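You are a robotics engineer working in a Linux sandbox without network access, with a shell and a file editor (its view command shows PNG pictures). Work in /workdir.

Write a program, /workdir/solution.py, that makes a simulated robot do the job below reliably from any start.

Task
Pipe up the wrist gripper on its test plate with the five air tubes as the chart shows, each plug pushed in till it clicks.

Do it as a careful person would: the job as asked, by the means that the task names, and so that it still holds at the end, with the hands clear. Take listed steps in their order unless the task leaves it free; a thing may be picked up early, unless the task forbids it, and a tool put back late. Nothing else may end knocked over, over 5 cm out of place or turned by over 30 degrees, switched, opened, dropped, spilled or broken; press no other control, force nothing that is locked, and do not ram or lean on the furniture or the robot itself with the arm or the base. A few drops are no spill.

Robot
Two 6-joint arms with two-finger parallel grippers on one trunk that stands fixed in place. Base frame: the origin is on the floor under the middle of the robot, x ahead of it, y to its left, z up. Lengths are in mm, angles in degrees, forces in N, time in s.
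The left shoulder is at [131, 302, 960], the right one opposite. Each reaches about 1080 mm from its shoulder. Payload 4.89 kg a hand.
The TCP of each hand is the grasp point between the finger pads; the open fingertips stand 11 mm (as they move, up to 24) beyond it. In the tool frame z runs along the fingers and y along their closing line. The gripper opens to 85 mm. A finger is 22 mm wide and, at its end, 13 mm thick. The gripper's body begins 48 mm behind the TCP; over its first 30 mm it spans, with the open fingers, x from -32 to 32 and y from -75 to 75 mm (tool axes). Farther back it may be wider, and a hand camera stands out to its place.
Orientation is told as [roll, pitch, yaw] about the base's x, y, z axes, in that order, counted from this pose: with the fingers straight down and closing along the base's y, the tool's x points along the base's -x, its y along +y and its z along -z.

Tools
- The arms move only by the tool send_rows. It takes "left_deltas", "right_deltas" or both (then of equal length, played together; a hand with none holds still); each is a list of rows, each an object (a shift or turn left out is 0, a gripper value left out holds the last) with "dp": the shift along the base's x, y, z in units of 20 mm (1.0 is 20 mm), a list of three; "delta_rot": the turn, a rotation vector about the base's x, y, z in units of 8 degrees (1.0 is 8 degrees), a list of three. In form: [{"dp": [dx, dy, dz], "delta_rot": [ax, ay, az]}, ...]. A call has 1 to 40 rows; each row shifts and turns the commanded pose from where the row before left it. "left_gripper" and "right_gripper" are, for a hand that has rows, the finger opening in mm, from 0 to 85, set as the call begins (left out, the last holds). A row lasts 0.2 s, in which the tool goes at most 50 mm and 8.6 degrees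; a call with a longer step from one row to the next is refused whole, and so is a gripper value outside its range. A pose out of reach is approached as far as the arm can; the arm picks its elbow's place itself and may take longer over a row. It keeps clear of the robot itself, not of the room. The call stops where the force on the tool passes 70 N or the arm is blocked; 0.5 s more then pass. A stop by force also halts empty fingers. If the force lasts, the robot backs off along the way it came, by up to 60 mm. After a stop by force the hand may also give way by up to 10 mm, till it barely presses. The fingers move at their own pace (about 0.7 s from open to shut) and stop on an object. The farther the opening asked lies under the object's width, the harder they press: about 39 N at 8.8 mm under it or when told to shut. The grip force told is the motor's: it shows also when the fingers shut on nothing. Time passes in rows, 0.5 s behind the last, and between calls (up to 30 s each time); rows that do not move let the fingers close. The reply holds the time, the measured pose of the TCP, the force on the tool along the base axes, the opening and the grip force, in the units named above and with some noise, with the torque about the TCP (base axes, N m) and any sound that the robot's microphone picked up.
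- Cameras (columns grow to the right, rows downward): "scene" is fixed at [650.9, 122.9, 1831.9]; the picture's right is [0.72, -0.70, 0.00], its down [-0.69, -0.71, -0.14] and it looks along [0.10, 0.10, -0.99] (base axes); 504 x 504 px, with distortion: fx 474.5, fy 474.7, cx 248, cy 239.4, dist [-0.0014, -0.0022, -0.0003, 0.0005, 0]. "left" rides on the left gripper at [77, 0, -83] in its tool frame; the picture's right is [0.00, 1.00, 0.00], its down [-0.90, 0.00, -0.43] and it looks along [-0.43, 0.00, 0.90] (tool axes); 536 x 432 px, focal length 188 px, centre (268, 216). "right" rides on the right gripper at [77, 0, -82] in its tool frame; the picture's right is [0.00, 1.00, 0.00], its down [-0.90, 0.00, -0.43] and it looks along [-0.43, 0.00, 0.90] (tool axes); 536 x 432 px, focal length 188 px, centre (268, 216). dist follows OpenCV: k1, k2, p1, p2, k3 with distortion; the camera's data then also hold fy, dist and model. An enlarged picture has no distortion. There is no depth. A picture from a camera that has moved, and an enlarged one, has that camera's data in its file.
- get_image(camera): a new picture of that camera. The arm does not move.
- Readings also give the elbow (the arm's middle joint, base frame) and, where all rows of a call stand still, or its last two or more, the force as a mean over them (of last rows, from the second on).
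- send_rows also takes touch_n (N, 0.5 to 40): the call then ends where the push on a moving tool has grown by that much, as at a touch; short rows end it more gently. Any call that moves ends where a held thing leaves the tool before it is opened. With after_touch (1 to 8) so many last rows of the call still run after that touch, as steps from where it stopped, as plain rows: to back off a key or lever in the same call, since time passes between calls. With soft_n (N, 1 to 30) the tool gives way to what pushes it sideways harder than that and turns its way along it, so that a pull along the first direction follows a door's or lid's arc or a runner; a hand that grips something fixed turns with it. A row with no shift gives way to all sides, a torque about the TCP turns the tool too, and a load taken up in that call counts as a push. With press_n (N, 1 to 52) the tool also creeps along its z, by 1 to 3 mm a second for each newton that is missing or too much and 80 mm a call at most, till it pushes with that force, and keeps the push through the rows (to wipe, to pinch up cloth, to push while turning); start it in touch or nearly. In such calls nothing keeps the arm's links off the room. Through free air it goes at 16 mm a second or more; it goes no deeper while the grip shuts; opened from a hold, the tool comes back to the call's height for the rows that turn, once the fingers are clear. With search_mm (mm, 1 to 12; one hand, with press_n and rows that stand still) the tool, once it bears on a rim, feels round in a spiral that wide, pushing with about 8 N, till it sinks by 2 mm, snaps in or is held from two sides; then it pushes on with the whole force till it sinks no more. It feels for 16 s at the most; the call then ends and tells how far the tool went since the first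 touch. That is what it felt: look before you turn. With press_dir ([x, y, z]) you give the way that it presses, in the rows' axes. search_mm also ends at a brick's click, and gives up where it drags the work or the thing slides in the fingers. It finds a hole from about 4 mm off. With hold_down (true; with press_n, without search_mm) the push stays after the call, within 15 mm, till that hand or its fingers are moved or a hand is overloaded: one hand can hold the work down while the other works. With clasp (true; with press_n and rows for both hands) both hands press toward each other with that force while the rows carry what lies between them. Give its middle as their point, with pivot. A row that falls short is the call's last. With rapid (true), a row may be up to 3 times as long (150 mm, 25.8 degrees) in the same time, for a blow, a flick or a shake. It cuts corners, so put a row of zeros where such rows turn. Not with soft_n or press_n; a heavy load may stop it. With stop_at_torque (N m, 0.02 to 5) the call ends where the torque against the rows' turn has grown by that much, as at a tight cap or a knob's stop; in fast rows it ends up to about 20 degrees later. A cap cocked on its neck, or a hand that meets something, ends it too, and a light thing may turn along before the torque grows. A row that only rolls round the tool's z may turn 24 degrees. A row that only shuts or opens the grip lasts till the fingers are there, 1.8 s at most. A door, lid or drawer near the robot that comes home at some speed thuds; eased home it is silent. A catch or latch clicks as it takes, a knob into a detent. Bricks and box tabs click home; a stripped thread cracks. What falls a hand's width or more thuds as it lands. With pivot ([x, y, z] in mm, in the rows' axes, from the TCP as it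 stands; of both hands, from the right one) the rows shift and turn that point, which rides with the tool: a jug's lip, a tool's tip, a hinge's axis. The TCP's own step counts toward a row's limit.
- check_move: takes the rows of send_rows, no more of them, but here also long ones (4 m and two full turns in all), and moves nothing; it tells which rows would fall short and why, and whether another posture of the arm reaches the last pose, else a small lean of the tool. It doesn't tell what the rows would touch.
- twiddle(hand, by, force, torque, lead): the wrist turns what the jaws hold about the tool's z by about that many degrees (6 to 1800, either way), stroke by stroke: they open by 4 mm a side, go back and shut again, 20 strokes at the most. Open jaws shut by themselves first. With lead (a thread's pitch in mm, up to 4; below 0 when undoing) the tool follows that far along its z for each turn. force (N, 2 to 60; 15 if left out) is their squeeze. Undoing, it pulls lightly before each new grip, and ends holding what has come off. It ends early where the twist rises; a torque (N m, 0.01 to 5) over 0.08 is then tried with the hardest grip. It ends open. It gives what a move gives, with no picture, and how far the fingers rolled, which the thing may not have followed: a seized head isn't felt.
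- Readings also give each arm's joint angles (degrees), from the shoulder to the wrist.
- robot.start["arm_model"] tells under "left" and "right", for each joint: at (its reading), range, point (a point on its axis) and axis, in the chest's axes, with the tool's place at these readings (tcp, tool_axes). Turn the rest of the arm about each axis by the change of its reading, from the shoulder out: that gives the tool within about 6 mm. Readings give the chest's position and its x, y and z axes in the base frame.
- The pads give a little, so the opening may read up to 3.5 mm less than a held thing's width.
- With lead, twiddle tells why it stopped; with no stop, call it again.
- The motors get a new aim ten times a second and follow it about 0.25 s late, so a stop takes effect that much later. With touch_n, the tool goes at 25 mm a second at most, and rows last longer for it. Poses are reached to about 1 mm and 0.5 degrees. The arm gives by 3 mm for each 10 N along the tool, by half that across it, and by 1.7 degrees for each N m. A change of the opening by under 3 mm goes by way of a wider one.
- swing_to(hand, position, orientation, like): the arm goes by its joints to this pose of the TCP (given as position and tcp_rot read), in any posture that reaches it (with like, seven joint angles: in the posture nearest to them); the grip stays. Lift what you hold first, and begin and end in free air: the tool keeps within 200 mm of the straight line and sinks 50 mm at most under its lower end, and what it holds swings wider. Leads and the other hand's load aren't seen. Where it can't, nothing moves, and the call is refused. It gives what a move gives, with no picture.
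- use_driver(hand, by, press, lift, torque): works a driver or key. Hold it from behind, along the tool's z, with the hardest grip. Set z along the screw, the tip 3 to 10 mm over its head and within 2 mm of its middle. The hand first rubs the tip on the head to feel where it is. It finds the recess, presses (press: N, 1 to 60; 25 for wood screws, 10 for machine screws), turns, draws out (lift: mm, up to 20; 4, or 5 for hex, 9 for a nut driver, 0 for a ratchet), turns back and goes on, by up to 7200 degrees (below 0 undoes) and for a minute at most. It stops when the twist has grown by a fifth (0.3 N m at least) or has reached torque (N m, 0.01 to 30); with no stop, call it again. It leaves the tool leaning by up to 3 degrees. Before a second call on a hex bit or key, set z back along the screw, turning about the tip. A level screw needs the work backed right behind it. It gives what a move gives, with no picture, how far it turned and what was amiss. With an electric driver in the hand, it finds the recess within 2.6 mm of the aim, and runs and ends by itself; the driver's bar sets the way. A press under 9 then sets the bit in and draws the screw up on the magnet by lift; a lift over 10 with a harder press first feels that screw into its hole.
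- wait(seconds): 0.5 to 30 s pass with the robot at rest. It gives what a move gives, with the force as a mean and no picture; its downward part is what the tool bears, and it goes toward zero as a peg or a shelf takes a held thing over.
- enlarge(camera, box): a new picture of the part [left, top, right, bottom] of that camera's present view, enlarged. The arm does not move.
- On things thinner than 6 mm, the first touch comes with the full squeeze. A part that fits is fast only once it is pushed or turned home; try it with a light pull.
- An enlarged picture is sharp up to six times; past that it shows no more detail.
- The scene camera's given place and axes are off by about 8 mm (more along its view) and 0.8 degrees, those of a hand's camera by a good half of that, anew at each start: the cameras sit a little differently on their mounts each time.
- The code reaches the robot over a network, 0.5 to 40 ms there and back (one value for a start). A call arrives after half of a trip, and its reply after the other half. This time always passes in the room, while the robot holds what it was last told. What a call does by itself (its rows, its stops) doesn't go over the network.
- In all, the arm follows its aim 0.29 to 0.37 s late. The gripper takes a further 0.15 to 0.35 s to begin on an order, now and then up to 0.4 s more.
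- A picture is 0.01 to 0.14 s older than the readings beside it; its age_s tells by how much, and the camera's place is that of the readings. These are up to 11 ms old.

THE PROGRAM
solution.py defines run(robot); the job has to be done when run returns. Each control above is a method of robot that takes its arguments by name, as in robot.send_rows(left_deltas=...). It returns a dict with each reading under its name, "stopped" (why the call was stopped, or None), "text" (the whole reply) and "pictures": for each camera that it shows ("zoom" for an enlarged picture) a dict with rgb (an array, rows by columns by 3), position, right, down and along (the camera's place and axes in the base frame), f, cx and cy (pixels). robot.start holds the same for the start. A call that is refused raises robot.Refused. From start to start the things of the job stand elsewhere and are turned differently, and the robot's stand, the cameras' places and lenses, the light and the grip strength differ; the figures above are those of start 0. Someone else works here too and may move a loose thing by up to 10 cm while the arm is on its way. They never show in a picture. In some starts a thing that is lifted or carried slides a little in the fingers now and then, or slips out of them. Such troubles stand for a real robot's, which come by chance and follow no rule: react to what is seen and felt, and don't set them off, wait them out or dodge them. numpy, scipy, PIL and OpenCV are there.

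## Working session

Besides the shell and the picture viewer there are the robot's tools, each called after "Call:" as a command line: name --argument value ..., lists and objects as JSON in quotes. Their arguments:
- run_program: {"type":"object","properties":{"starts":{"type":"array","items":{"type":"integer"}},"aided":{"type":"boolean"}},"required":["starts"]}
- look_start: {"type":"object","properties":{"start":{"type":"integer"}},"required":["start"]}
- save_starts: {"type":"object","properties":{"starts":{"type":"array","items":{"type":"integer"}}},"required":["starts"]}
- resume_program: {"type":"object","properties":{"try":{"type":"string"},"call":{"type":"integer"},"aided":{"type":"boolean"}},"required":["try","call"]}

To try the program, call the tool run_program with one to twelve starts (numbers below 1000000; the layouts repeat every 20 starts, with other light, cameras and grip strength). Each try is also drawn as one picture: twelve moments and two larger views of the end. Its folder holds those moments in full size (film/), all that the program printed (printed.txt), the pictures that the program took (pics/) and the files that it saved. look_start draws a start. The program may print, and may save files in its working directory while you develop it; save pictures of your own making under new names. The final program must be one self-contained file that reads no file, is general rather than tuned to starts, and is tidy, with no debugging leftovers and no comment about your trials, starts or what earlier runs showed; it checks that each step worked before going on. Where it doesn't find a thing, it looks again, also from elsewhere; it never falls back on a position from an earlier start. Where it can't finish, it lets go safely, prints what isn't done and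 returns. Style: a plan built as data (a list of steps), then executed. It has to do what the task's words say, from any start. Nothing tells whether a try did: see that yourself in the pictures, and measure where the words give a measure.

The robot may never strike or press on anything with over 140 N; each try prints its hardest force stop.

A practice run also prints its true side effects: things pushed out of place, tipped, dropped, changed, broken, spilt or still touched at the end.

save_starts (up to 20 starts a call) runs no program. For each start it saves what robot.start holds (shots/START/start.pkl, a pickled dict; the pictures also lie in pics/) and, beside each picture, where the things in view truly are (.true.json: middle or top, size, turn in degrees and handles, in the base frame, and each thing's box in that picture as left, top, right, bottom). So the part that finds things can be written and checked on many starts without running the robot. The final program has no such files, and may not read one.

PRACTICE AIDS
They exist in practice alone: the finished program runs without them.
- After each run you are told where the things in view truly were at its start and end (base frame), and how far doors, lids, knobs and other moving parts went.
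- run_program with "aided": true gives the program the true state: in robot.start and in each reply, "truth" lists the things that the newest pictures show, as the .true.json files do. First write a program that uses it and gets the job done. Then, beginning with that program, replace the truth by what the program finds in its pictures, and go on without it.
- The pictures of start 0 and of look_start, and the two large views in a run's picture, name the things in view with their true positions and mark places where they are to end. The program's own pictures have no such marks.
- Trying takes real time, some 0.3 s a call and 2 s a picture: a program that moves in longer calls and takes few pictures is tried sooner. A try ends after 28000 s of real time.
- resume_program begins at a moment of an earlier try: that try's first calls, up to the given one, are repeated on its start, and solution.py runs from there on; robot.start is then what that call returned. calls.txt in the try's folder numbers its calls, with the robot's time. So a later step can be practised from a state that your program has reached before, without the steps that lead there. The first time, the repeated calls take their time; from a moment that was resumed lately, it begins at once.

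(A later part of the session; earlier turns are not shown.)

View /workdir/v/a.png

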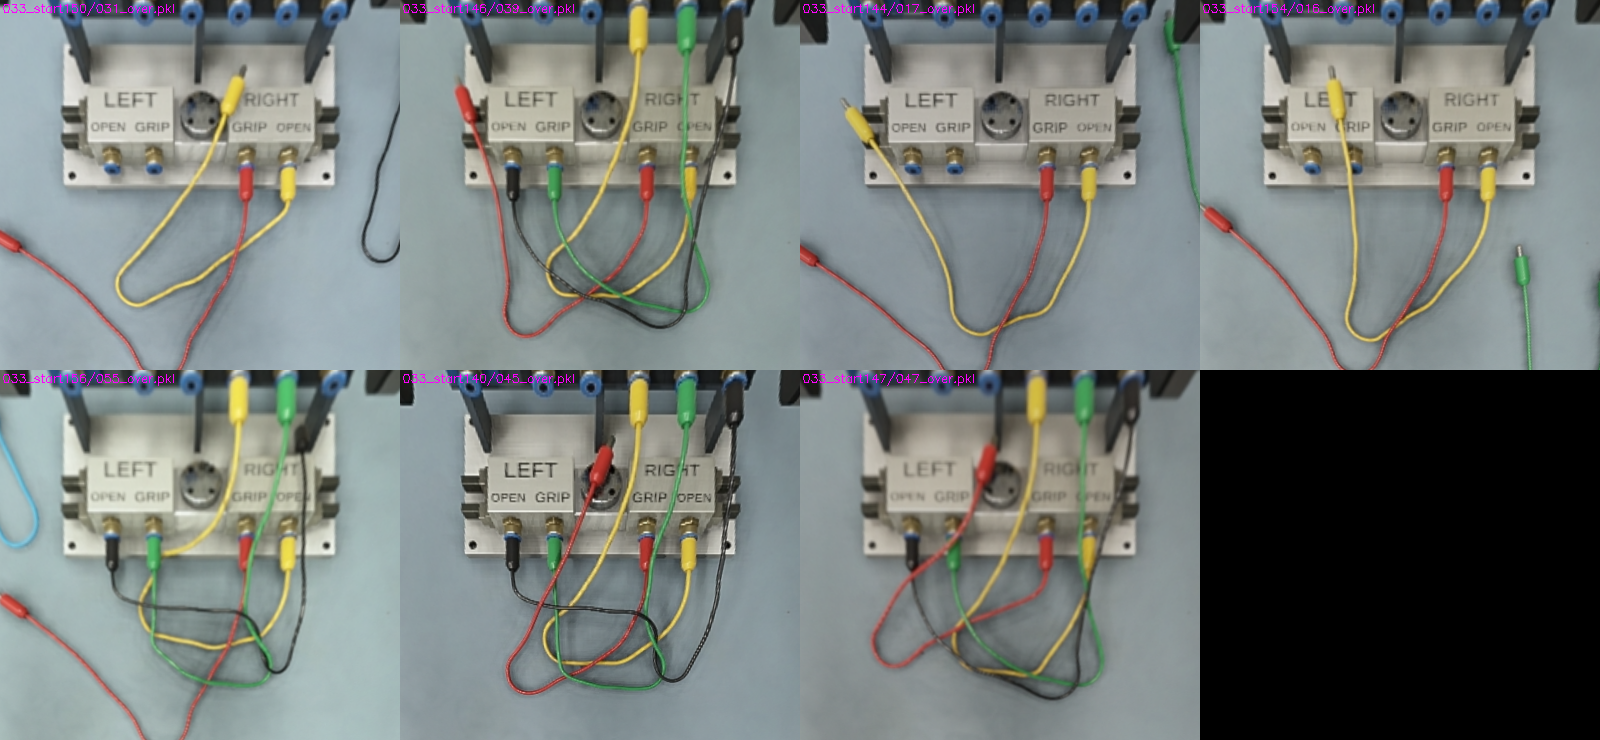

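```bash
cd /workdir; ls; wc -l src/*.py; cat mk.sh; cat dev1.py
```

```text
core.py
core_old.py
cov.py
cr.py
cr2.py
cr3.py
cr4.py
cross.pkl
dev1.py
devp.py
devr.py
dv.py
e1.py
e2.py
e3.py
e4.py
e5.py
ed.py
fin.py
last3.py
lay.py
lay2.py
lg.sh
lib0.py
lib1.py
m28.py
mk.sh
mont.py
ph.pkl
ph.py
ph2.py
ph3.py
pics
reg.py
reg2.py
reg3.py
rod.py
rod2.py
rod3.py
rod4.py
rod5.py
rod6.py
runs
shots
solution.py
sr.py
sr2.py
src
src_v1
src_v2
src_v3
src_v4
src_v5
start0
t1.py
t10.py
t11.py
t12.py
t13.py
t14.py
t15.py
t16.py
t2.py
t3.py
t4.py
t5.py
t6.py
t7.py
t8.py
t9.py
top.py
top2.py
tr.py
trk.py
u1.py
u2.py
u3.py
u4.py
u5.py
u6.py
u7.py
u8.py
u9.py
v
w1.py
w2.py
w3.py
w4.py
w5.py
w6.py
w7.py
x.py
x1.py
x2.py
x3.py
x4.py
  197 src/a_head.py
  148 src/b_arm.py
  124 src/c_rig.py
  260 src/d_plug.py
  762 src/e_job.py
 1491 total
cd /workdir; cat src/[a-e]_*.py > core.py; cat core.py $1 > solution.py; python3 -c "import solution"


# ---------------- development wrapper
import pickle, time
np.set_printoptions(precision=1, suppress=True, linewidth=200)
FORCE = False
DROPS = 2
MAXT, MAXBAD, GIVEUP = 1600, 12, True
STATE = {'n': 0, 'truth': [], 't': 0}
_print = print
LOG = open('log.txt', 'w')
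def log(*a): _print(*a, file=LOG, flush=True)
class Abort(BaseException): pass
def print(*a):
    _print(f"[{STATE['t']:.0f}s n{STATE['n']}]", *a); log('!!', *a); STATE['bad'] = STATE.get('bad', 0) + 1
def true_plugs(frame, colour, yaw=None):
    out = []
    for t in STATE['truth']:
        if t['name'] == colour + ' tube plug':
            y = t['yaw'] + 90 - turn_vector(frame.axes)[2]
            if yaw is not None and abs((y - yaw + 180) % 360 - 180) > 90: y += 180
            p = Plug(frame.axes.T @ (np.array(t['centre'], float) - frame.origin), (y + 180) % 360 - 180, t['tilt'] - 90)
            p.front = p.at(8); out.append(p)
    return out
def save(kind, **data):
    STATE['n'] += 1
    def pack(v):
        if isinstance(v, View): return dict(rgb=v.rgb.astype(np.uint8), f=v.f, cx=v.centre[0], cy=v.centre[1], position=v.position, axes=v.axes, bench=v.bench_colour)
        if isinstance(v, Plug): return dict(front=v.front, yaw=v.yaw, pitch=v.pitch)
        if isinstance(v, list): return [pack(x) for x in v]
        return v
    job = STATE['job']
    data['truth'] = {c: pack(true_plugs(job.frame, c)) for c in COLOURS}
    data['entered'] = dict(job.entered)
    pickle.dump({k: pack(v) for k, v in data.items()}, open(f"{STATE['n']:03d}_{kind}.pkl", 'wb'))
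    return STATE['n']
def fmt(p): return 'None' if p is None else f'({p.front[0]:.1f},{p.front[1]:.1f},{p.front[2]:.1f}) y{p.yaw:.0f} p{p.pitch:.1f}'
def short(ps): return ' '.join(f'({p.front[0]:.0f},{p.front[1]:.0f},{p.front[2]:.0f},y{p.yaw:.0f}' + (f',s{p.score:.2f})' if p.score else ')') for p in ps)
class Spy:
    def __init__(s, robot): s.r = robot; s.start = robot.start; s.Refused = robot.Refused; STATE['calls'] = 0
    def __getattr__(s, name):
        def call(**kw):
            rep = getattr(s.r, name)(**kw); STATE['calls'] += 1
            if 'truth' in rep and rep.get('pictures'): STATE['truth'] = rep['truth']
            if 't' in rep: STATE['t'] = rep['t']
            if rep.get('stopped'): log('      STOP', STATE['t'], 'call', STATE['calls'], rep['stopped'][:110])
            for line in rep['text'].split('\n'):
                if 'heard' in line and 'snap' not in line: log('      ', line)
            return rep
        return call
def hook(cls, name):
    def deco(f):
        old = getattr(cls, name); setattr(cls, name, lambda *a, **k: f(old, *a, **k))
    return deco
def ghook(name):
    def deco(f):
        old = globals()[name]; globals()[name] = lambda *a, **k: f(old, *a, **k)
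    return deco
@hook(Job, '__init__')
def _(old, s, robot): STATE['job'] = s; old(s, robot)
@hook(Job, 'calibrate_right')
def _(old, s):
    old(s); log('rig', s.frame.origin, turn_vector(s.frame.axes), 'mounts', s.left.mount, s.right.mount, s.left.bench_colour, s.right.bench_colour, 't', STATE['t'])
    pickle.dump((s.frame.origin, s.frame.axes, s.left.mount, s.right.mount, s.left.bench_colour, s.right.bench_colour), open('calib.pkl', 'wb'))
@hook(Job, 'connect')
def _(old, s, colour, port):
    STATE['colour'] = colour; log(colour, port, 't', STATE['t'], 'call', STATE['calls'])
    try: old(s, colour, port)
    except Trouble as e:
        if 'could be taken' in str(e) and GIVEUP: print(colour, port, e); raise Abort
        raise
@hook(Job, 'loose_plugs')
def _(old, s, view, colour):
    if STATE.get('quiet'): return old(s, view, colour)
    if STATE['t'] > MAXT or STATE.get('bad', 0) > MAXBAD: raise Abort
    est = old(s, view, colour); n = save('over', view=view, colour=colour, ests=est)
    tr = [p for p in true_plugs(s.frame, colour) if all(np.linalg.norm(p.front - PORTS[k]) > 20 for k in s.entered)]
    log('  ', n, 'over', short(est), '| true', short(tr))
    return est
@hook(Job, 'measure')
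def _(old, s, views, plug, colour):
    est = old(s, views, plug, colour)
    tr = min(true_plugs(s.frame, colour, (est or plug).yaw), key=lambda p: np.linalg.norm(p.front - plug.front), default=None)
    n = save('close', views=views, colour=colour, plug=plug, est=est, true=tr)
    log('  ', n, 'close', fmt(est), '| true', fmt(tr), 'crowd %.3f' % clutter(views, est.at(HOLD), est.yaw, (-12, 13), (10, 28), np.min) if est else '')
    return est
@hook(Job, 'take')
def _(old, s, g, *a):
    try: old(s, g, *a)
    finally: log('      take', g.arm.name, 'lean', g.lean, 'at', g.position, 'err', g.arm.pose[0] - g.position, 'w', g.arm.width, 'slack %.1f' % g.slack)
@ghook('raise_course')
def _(old, course, views, colour):
    r = old(course, views, colour); n = save('course', views=views, colour=colour, courses=[r])
    log('  ', n, 'course', colour, len(r), round(r[:, 2].max())); return r
@hook(Job, 'choose_pull')
def _(old, s, *a):
    p, g = old(s, *a)
    log('      pull', len(a[0]), p and f'{p.colour} {g.arm.name} cost {p.cost:.0f} {p.point} -> {p.goal[:2]} twist {p.twist:.0f} {"HOIST" if p.lift > 50 else ""} plug {short([p.plug])}'); return p, g
@hook(Job, 'covering_tubes')
def _(old, s, *a):
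    r = old(s, *a)
    if r: log('      covering', list(r))
    return r
@hook(Job, 'courses_of')
def _(old, s, *a):
    STATE['quiet'] = True; r = old(s, *a); STATE['quiet'] = False
    return r
@hook(Job, 'drag')
def _(old, s, wanted, courses, *a):
    if wanted not in courses: log('      LANE', list(courses))
    return old(s, wanted, courses, *a)
@ghook('snagged_side')
def _(old, *a):
    r = old(*a)
    if r: log('      SNAG', r)
    elif FORCE and a[2] in ('green', 'black') and STATE['job'].mouth[2] == 0 and a[2] not in STATE.setdefault('forced', []):
        STATE['forced'].append(a[2]); log('      forced SNAG'); return -1
    return r
@ghook('fit_tube')
def _(old, view, colour, point, yaw):
    r = old(view, colour, point, yaw); n = save('tube', view=view, colour=colour, point=point, yaw=yaw); log('  ', n, 'tube', point, round(yaw), r); return r
@ghook('fit_held')
def _(old, held, view, colour):
    est, match = old(held, view, colour)
    job = STATE['job']; position, axes = job.left.pose; up = axes @ DOWN
    p = min(true_plugs(job.frame, colour), key=lambda p: np.linalg.norm(p.at(-8) - position - 18 * axes[:, 2]), default=None); tr = None
    if p is not None:
        tr = Plug(up.T @ (p.at(-8) - position), 0, p.pitch - np.degrees(np.arcsin(up[2, 0]))); tr.front = tr.at(8)
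    n = save('held', view=view, colour=colour, held=held, true=tr, est=est, pose=job.left.pose, tag='', local=True)
    log('  ', n, 'held', fmt(held), '| est', fmt(est), '%.2f' % match, '| true', fmt(tr), 'w', job.left.width)
    return est, match
@hook(Arm, 'move')
def _(old, s, *a, **k):
    before = s.pose[0]; r = old(s, *a, **k)
    if k.get('step') == 2 and k.get('rest') == 2: log('      push by %.1f to' % (s.pose[0] - before)[0], s.pose[0], 'F', s.force, 'clicks', s.clicks)
    if 'search_mm' in k: print('search', s.pose[0], s.force)
    if 'out of reach' in s.reply['text']: print('REACH', s.name, a[0], s.pose[0])
    return r
@hook(Job, 'seat_gaps')
def _(old, s, ports):
    STATE['views'] = []; r = old(s, ports); n = save('seat', views=STATE['views'], colour='', ports=ports)
    log('  ', n, 'gaps', {k: None if v is None else round(float(v), 1) for k, v in r.items()}); return r
@hook(Arm, 'look')
def _(old, s, *a):
    v = old(s, *a); STATE.setdefault('views', []).append(v); del STATE['views'][:-2]; return v
@hook(Job, 'wide_pictures')
def _(old, s):
    skip = 2 if int(s.robot.start['right_position'][0]) % 3 == 0 else 0
    for i, p in enumerate(old(s)):
        if i >= skip:
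            pickle.dump(p, open(f'wide{i}.pkl', 'wb')); log('wide', i); yield p
@hook(Job, 'bring')
def _(old, s, held, port):
    if 'plan' not in STATE:
        STATE['rng'] = rng = np.random.default_rng(int(abs(s.robot.start['left_position'][0] * 10 + s.robot.start['right_position'][1] * 1000)))
        STATE['plan'] = list(rng.choice(list(PORTS), DROPS, replace=False, p=np.array([1] * 4 + [2] * 6) / 16))
    if port in STATE['plan']:
        STATE['plan'].remove(port); STATE['drop'] = STATE['rng'].choice([1, 2, 3, 3, 3, 4, 5])
    try: old(s, held, port)
    finally: STATE['drop'] = 0
@hook(Job, 'carry')
def _(old, s, position, *a, **k):
    if STATE.get('drop'):
        STATE['drop'] -= 1
        if not STATE['drop']:
            arm = s.left; arm.move(arm.aim[0] + STATE['rng'].uniform(0.2, 1) * (position - arm.aim[0]), step=15)
            log('      DROP at', arm.pose[0]); arm.grip(22); arm.grip(0)
    return old(s, position, *a, **k)
real_run = run
def run(robot):
    global FORCE
    t = time.time(); FORCE = FORCE and int(robot.start['left_position'][0]) % 3 == 0
    try: real_run(Spy(robot))
    except Abort: _print('ABORT')
    _print('clicked', len(STATE['job'].clicked), 'heard', STATE['job'].left.clicks, 'real', round(time.time() - t), 'cpu', round(time.process_time()))
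```

```bash
cd /workdir; cat src/a_head.py src/b_arm.py
```

```text
"""Pipes up the wrist gripper on its test plate with five air tubes.

Lengths are in mm, angles in degrees, forces in N. All planning is done in the rig's frame, which is
measured at the outset: its origin lies between the mouths of the gripper's ports, x points into the
ports, y to the left and z up.
"""
from dataclasses import dataclass, replace

import cv2
import numpy as np
from numpy.lib.stride_tricks import sliding_window_view
from scipy.optimize import least_squares
from scipy.spatial.distance import cdist
from scipy.spatial.transform import Rotation

# The piping chart as a list of stages, each a list of steps. A tube arches from the manifold over the gripper's
# ports, so those that it will cover come first. No loose end is left lying where the next tubes are drawn across.
PLAN = [
    [('yellow', 'RIGHT OPEN'), ('red', 'RIGHT GRIP'), ('yellow', 'B')],
    [('green', 'LEFT GRIP'), ('green', 'C')],
    [('black', 'LEFT OPEN'), ('black', 'D')],
    [('red', 'A')],
    [('blue', 'AIR'), ('blue', 'P')],
]
TUBE_LENGTHS = {'blue': 280, 'red': 450, 'yellow': 450, 'green': 450, 'black': 450}
COLOURS = list(TUBE_LENGTHS)

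# The rig's build: the mouths of its ports, and its solid parts as boxes (lowest and highest corner).
PORTS = {name: np.array(place, float) for name, place in {
    'LEFT OPEN': (0, 88, 0), 'LEFT GRIP': (0, 46, 0), 'RIGHT GRIP': (0, -46, 0), 'RIGHT OPEN': (0, -88, 0),
    'AIR': (84, 106, 67), 'P': (84, 48, 67), 'A': (84, 10, 67), 'B': (84, -28, 67), 'C': (84, -66, 67),
    'D': (84, -104, 67)}.items()}
BENCH = -33.0
BENCH_HEIGHT = 750.0  # a usual bench's, only to aim the first look
RIG = {
    'plate': ((-2, -145, BENCH), (148, 145, -25)),
    'left ports': ((0, 34, -25), (18, 100, 12)),
    'right ports': ((0, -100, -25), (18, -34, 12)),
    'gripper': ((18, -113, -25), (69, 113, 17)),
    'jaws': ((22, -139, -25), (65, 139, 12)),
    'flange': ((23, -20, -25), (64, 20, 25)),
    'manifold ports': ((84, -116, -25), (102, 118, 79)),
    'manifold': ((102, -123, -25), (143, 127, 83)),
    'valves': ((143, -100, -25), (170, 10, 83)),
}
# The hands keep to the clear part of the bench around the rig; the charts and other fixtures stand beyond it.
BEYOND = [((229, -700, BENCH), (400, 260, 330)), ((170, -700, BENCH), (400, -375, 330)),
          ((-220, -700, BENCH), (400, -415, 130)), ((-220, 490, BENCH), (400, 700, 130))]
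WORK_AREA = ((-185, -330, BENCH - 5), (150, 440, 100))
HANDY_AREA = ((-130, -300, BENCH - 5), (120, 420, 0))
LANE = ((-150, -128, BENCH - 5), (0, 128, 100))  # in front of the rig, where the tubes will hang
CLEAR_HEIGHT = 135.0

# A plug as circles (place along its axis from the barrel's front, radius).
BARREL = ((0, 6.5), (-0.5, 7), (-25, 7), (-29.7, 4))
STEM = ((0, 3), (13.5, 3), (14, 2.5))
RADIUS, STEM_LENGTH, TUBE_RADIUS = 7.0, 14.0, 2.0
HOLD = -15.5  # where the pads' middle takes the barrel
PACE = 8.0  # between the points of a tube's course
PLUG_POINTS = 5  # so many of them a plug takes up
TUBE_FRICTION, PLUG_FRICTION = 1e-5, 3e-5  # on the bench, for each 16 mm, over the bending stiffness
# Hues against the bench's own colour, as log(red / green) + j log(blue / green).
HUES = {'blue': -0.63 + 0.13j, 'red': 0.98 - 0.1j, 'yellow': 0.15 - 0.8j, 'green': -0.63 - 0.49j, 'steel': 0.1 - 0.1j}

DOWN = np.diag([-1.0, 1.0, -1.0])
X, Y, Z = np.eye(3)


class Trouble(Exception):
    """A step did not work out."""


def turn(*vector):
    return Rotation.from_rotvec(np.radians(vector)).as_matrix()


def turn_vector(matrix):
    return np.degrees(Rotation.from_matrix(matrix).as_rotvec())


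def attitude(yaw=0.0, tilt=0.0, roll=0.0):
    """Tool axes with the fingers pointing down, leaning forward by tilt and heading along yaw."""
    return turn(0, 0, yaw) @ turn(0, -tilt, 0) @ turn(roll, 0, 0) @ DOWN


def unit(vector):
    return vector / np.linalg.norm(vector, axis=-1, keepdims=True)


def heading(yaw):
    return np.stack([np.cos(np.radians(yaw)), np.sin(np.radians(yaw)), np.zeros_like(yaw)], -1)


def bearing(vector):
    return np.degrees(np.arctan2(vector[..., 1], vector[..., 0]))


def wrap(angle, period=360):
    return (angle + period / 2) % period - period / 2


def grid(*axes):
    return np.stack(np.meshgrid(*axes, indexing='ij'), -1).astype(float)


def sample(image, uv):
    """Interpolates an image at pixel positions; what lies outside of it reads as its border."""
    uv = np.asarray(uv, np.float32)
    count = uv.size // 2
    rows = np.resize(uv, (count // 1024 + 1, 1024, 2))
    values = cv2.remap(image, rows, None, cv2.INTER_LINEAR, borderMode=cv2.BORDER_REPLICATE)
    return values.reshape((-1,) + image.shape[2:])[:count].reshape(uv.shape[:-1] + image.shape[2:])


def ramp(value, low, high):
    return np.clip((value - low) / (high - low), 0, 1)


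def within(points, boxes, margin=0.0):
    """Which points lie in any of the boxes."""
    inside = np.zeros(points.shape[:-1], bool)
    for low, high in boxes:
        inside |= ((points > np.subtract(low, margin)) & (points < np.add(high, margin))).all(-1)
    return inside


class Frame:
    """The rig's frame within the robot's base frame."""

    def __init__(self):
        self.origin, self.axes = np.zeros(3), np.eye(3)

    def shift(self, offset, yaw):
        self.origin, self.axes = self.origin + self.axes @ offset, self.axes @ turn(0, 0, yaw)

    def from_base(self, position, axes):
        return self.axes.T @ (position - self.origin), self.axes.T @ axes

    def to_base(self, position, axes):
        return self.origin + self.axes @ position, self.axes @ axes


class View:
    """A picture and the camera that took it (axes: right, down, along)."""

    def __init__(self, picture, position, axes, bench_colour=None):
        self.rgb, self.bench_colour = picture['rgb'].astype(np.float32), bench_colour
        self.f, self.centre = picture['f'], np.array([picture['cx'], picture['cy']])
        self.position, self.axes, self.maps = position, axes, {}

    def project(self, points):
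        local = (np.asarray(points) - self.position) @ self.axes
        return self.centre + self.f * local[..., :2] / np.maximum(local[..., 2:], 1.0)

    def onto(self, point, height):
        """Where the line of sight through a point meets a level plane."""
        ray = point - self.position
        return self.position + ray * (height - self.position[2]) / ray[..., 2:]

    def shows(self, uv):
        return ((uv >= 0) & (uv <= np.array(self.rgb.shape[1::-1]) - 1)).all(-1)

    def read(self, image, points, unseen=0.0):
        """The values of an image of this view at points in space."""
        uv = self.project(points)
        return np.where(self.shows(uv).T, sample(image, uv).T, unseen).T

    def likeness(self, colour):
        """How much each pixel looks like a tube of this colour, or like a plug's steel stem, from 0 to 1."""
        if colour not in self.maps:
            red, green, blue = np.log((cv2.GaussianBlur(self.rgb, (0, 0), 0.6) + 8) / (self.bench_colour + 8)).T
            hue, light = red - green + 1j * (blue - green), np.max([red, green, blue], 0)
            if colour == 'black':  # it is a little warmer than the shadows on the bench
                dark = light + 3 * (blue - red)
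                thin = cv2.morphologyEx(dark, cv2.MORPH_BLACKHAT, np.ones((9, 9)))  # blur makes thin things paler
                thin *= 0.5 + 0.6 * ramp(cv2.dilate(np.abs(hue), np.ones((5, 5))), 0.45, 0.25)  # not a tube's shadow
                like = ramp(light, -0.25, -0.55) * ramp(dark - thin, -0.8, -1.2) * ramp(np.abs(hue), 0.45, 0.3)
                gloss = ramp(blue - red, -0.06, -0.12) * ramp(np.abs(hue), 0.45, 0.3)  # a streak along the barrel
                like = np.maximum(like, gloss * cv2.morphologyEx(like, cv2.MORPH_CLOSE, np.ones((13, 13))))
            elif colour == 'steel':
                like = ramp(light, -1.0, -0.6) * ramp(np.abs(hue - HUES[colour]), 0.3, 0.15)
            else:
                hue = hue / HUES[colour]
                like = ramp(hue.real, 0.25, 0.65) * ramp(np.abs(np.angle(hue, deg=True)), 26, 16)
            self.maps[colour] = np.ascontiguousarray(like.T, np.float32)
        return self.maps[colour]

    def hidden(self, points, boxes, margin):
        """Which points lie in or behind any of the boxes."""
        rays = points - self.position + 1e-9
        behind = np.zeros(points.shape[:-1], bool)
        for low, high in boxes:
            near, far = ((np.add(side, pad) - self.position) / rays for side, pad in ((low, -margin), (high, margin)))
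            behind |= np.minimum(near, far).max(-1) < np.minimum(np.maximum(near, far).min(-1), 1)
        return behind


class Chain:
    """An arm's kinematics, to tell which poses it reaches."""

    def __init__(self, model, chest):
        joints = [i for i, axis in enumerate(model['axis']) if any(axis)]
        self.rest, self.limits, self.axes, points = (
            np.array(model[key], float)[joints] for key in ('at', 'range', 'axis', 'point'))
        self.points, self.tcp, self.tool = points + chest, model['tcp'] + chest, np.array(model['tool_axes']).T
        self.limits[2, 0] = 15  # the elbow stays bent

    def forward(self, angles):
        axes, shift, points, directions = np.eye(3), np.zeros(3), [], []
        turns = Rotation.from_rotvec(self.axes * np.radians(angles - self.rest)[:, None]).as_matrix()
        for joint, point, axis in zip(turns, self.points, self.axes):
            points.append(axes @ point + shift)
            directions.append(axes @ axis)
            shift, axes = shift + axes @ (point - joint @ point), axes @ joint
        return axes @ self.tcp + shift, axes @ self.tool, np.array(points), np.array(directions)

    def reaches(self, position, axes):
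        angles = self.rest
        for _ in range(30):
            tcp, tool, points, directions = self.forward(angles)
            error = np.r_[position - tcp, 300 * np.radians(turn_vector(axes @ tool.T))]
            if np.linalg.norm(error) < 1:
                return True
            jacobian = np.r_[np.cross(directions, tcp - points).T, 300 * directions.T]
            step = np.degrees(jacobian.T @ np.linalg.solve(jacobian @ jacobian.T + 100 * np.eye(6), error))
            angles = np.clip(angles + step * min(1, 20 / np.abs(step).max()), *self.limits.T)
        return False


class Arm:
    """One arm with its gripper and camera, commanded in the rig's frame."""

    CAMERA_PLACE = np.array([77.0, 0.0, -82.5])
    CAMERA_AXES = turn(0, -25.5, 0) @ turn(0, 0, 90)

    def __init__(self, robot, name, frame):
        self.robot, self.name, self.frame, self.reply = robot, name, frame, robot.start
        self.chest = np.array(robot.start['chest position'], float)
        self.chain = Chain(robot.start['arm_model'][name], self.chest)
        self.lens = robot.start['pictures'][name]
        self.mount = np.zeros(6)  # how the camera sits off its nominal place: a shift and a turn
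        self.commanded = self.measured
        self.bench_colour = None
        self.clicks = self.pops = 0

    @property
    def measured(self):
        angles = self.reply[self.name + '_tcp_rot']
        return (np.array(self.reply[self.name + '_position'], float),
                Rotation.from_euler('xyz', angles, degrees=True).as_matrix() @ DOWN)

    @property
    def pose(self):
        return self.frame.from_base(*self.measured)

    @property
    def aim(self):
        return self.frame.from_base(*self.commanded)

    @property
    def width(self):
        return self.reply[self.name + '_gripper_width']

    @property
    def force(self):
        return self.frame.axes.T @ self.reply[self.name + '_ft_force']

    def reaches(self, position, axes):
        return self.chain.reaches(*self.frame.to_base(position, axes))

    def wrist_turn(self, position, axes):
        """How far a pose (base frame) has the hand turned against the arm's own heading."""
        return wrap(bearing(axes[:, 1]) - 90 - bearing(position - self.chain.points[0]))

    def move(self, position, axes=None, step=45.0, rest=0, grip=None, **options):
        """Goes straight to a pose, by step mm a row, and tells whether the move ran to its end."""
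        goal = self.frame.to_base(np.asarray(position, float), self.aim[1] if axes is None else axes)
        swing = self.wrist_turn(*goal) - self.wrist_turn(*self.commanded)
        if abs(swing) > 160:  # the shorter way round might take the wrist against its stop
            for _ in range(2):
                self.move(self.aim[0], turn(0, 0, swing / 3) @ self.aim[1])
        shift, twist = goal[0] - self.commanded[0], turn_vector(goal[1] @ self.commanded[1].T)
        count = int(max(np.linalg.norm(shift) / step, np.linalg.norm(twist) / 8)) + 1
        rows = [{'dp': list(shift / count / 20), 'delta_rot': list(twist / count / 8)}] * count + [{}] * rest
        if grip is not None:
            options[self.name + '_gripper'] = grip
        for first in range(0, len(rows), 40):
            self.reply = self.robot.send_rows(**{self.name + '_deltas': rows[first:first + 40]}, **options)
            text = self.reply['text']
            sounds = ' '.join(line for line in text.splitlines() if 'heard' in line)
            self.clicks += 'snap' in sounds or 'click' in sounds
            self.pops += 'pop' in sounds
            if self.reply['stopped'] or 'out of reach' in text or 'search_mm' in options:
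                self.commanded = self.measured
                return False
        self.commanded = goal
        return True

    def nudge(self, offset, **options):
        return self.move(self.aim[0] + offset, **options)

    def settle_at(self, position, tolerance):
        """Corrects the small error that a move leaves."""
        for _ in range(4):
            error = position - self.pose[0]
            if (np.abs(error) < tolerance).all():
                return
            self.nudge(error, rest=1)
        if np.linalg.norm(position - self.pose[0]) > 2:
            raise Trouble(f'the {self.name} hand did not get to its place')

    def grip(self, opening):
        self.nudge(np.zeros(3), grip=opening, rest=4)
        return self.width

    def camera(self, position, axes, mount=None):
        mount = self.mount if mount is None else mount
        return position + axes @ (self.CAMERA_PLACE + mount[:3]), axes @ turn(*mount[3:]) @ self.CAMERA_AXES

    def look(self, target, zoom):
        """An enlarged picture around a point."""
        size = np.array(self.lens['rgb'].shape[1::-1])
        middle = View(self.lens, *self.camera(*self.pose)).project(target)
        corner = np.clip(middle - size / zoom / 2, 0, size - size / zoom)
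        box = [round(float(value)) for value in (*corner, *(corner + size / zoom))]
        picture = self.robot.enlarge(camera=self.name, box=box)['pictures']['zoom']
        view = View(picture, *self.camera(*self.pose), self.bench_colour)
        view.hand = self.measured
        return view

    def travel(self, position, axes, **options):
        """Goes to a pose by way of a height that is clear of the rig and its tubes."""
        here = self.aim[0]
        if np.linalg.norm((position - here)[:2]) > 1 and min(here[2], position[2]) < CLEAR_HEIGHT:
            if here[2] < CLEAR_HEIGHT:
                self.move([*here[:2], CLEAR_HEIGHT])
            if position[2] < CLEAR_HEIGHT:
                self.move([*position[:2], CLEAR_HEIGHT], axes)
        return self.move(position, axes, **options)

    def park(self):
        side = 1 if self.name == 'left' else -1
        self.travel(*self.frame.from_base(self.chest + (480, 440 * side, 100), DOWN))
```

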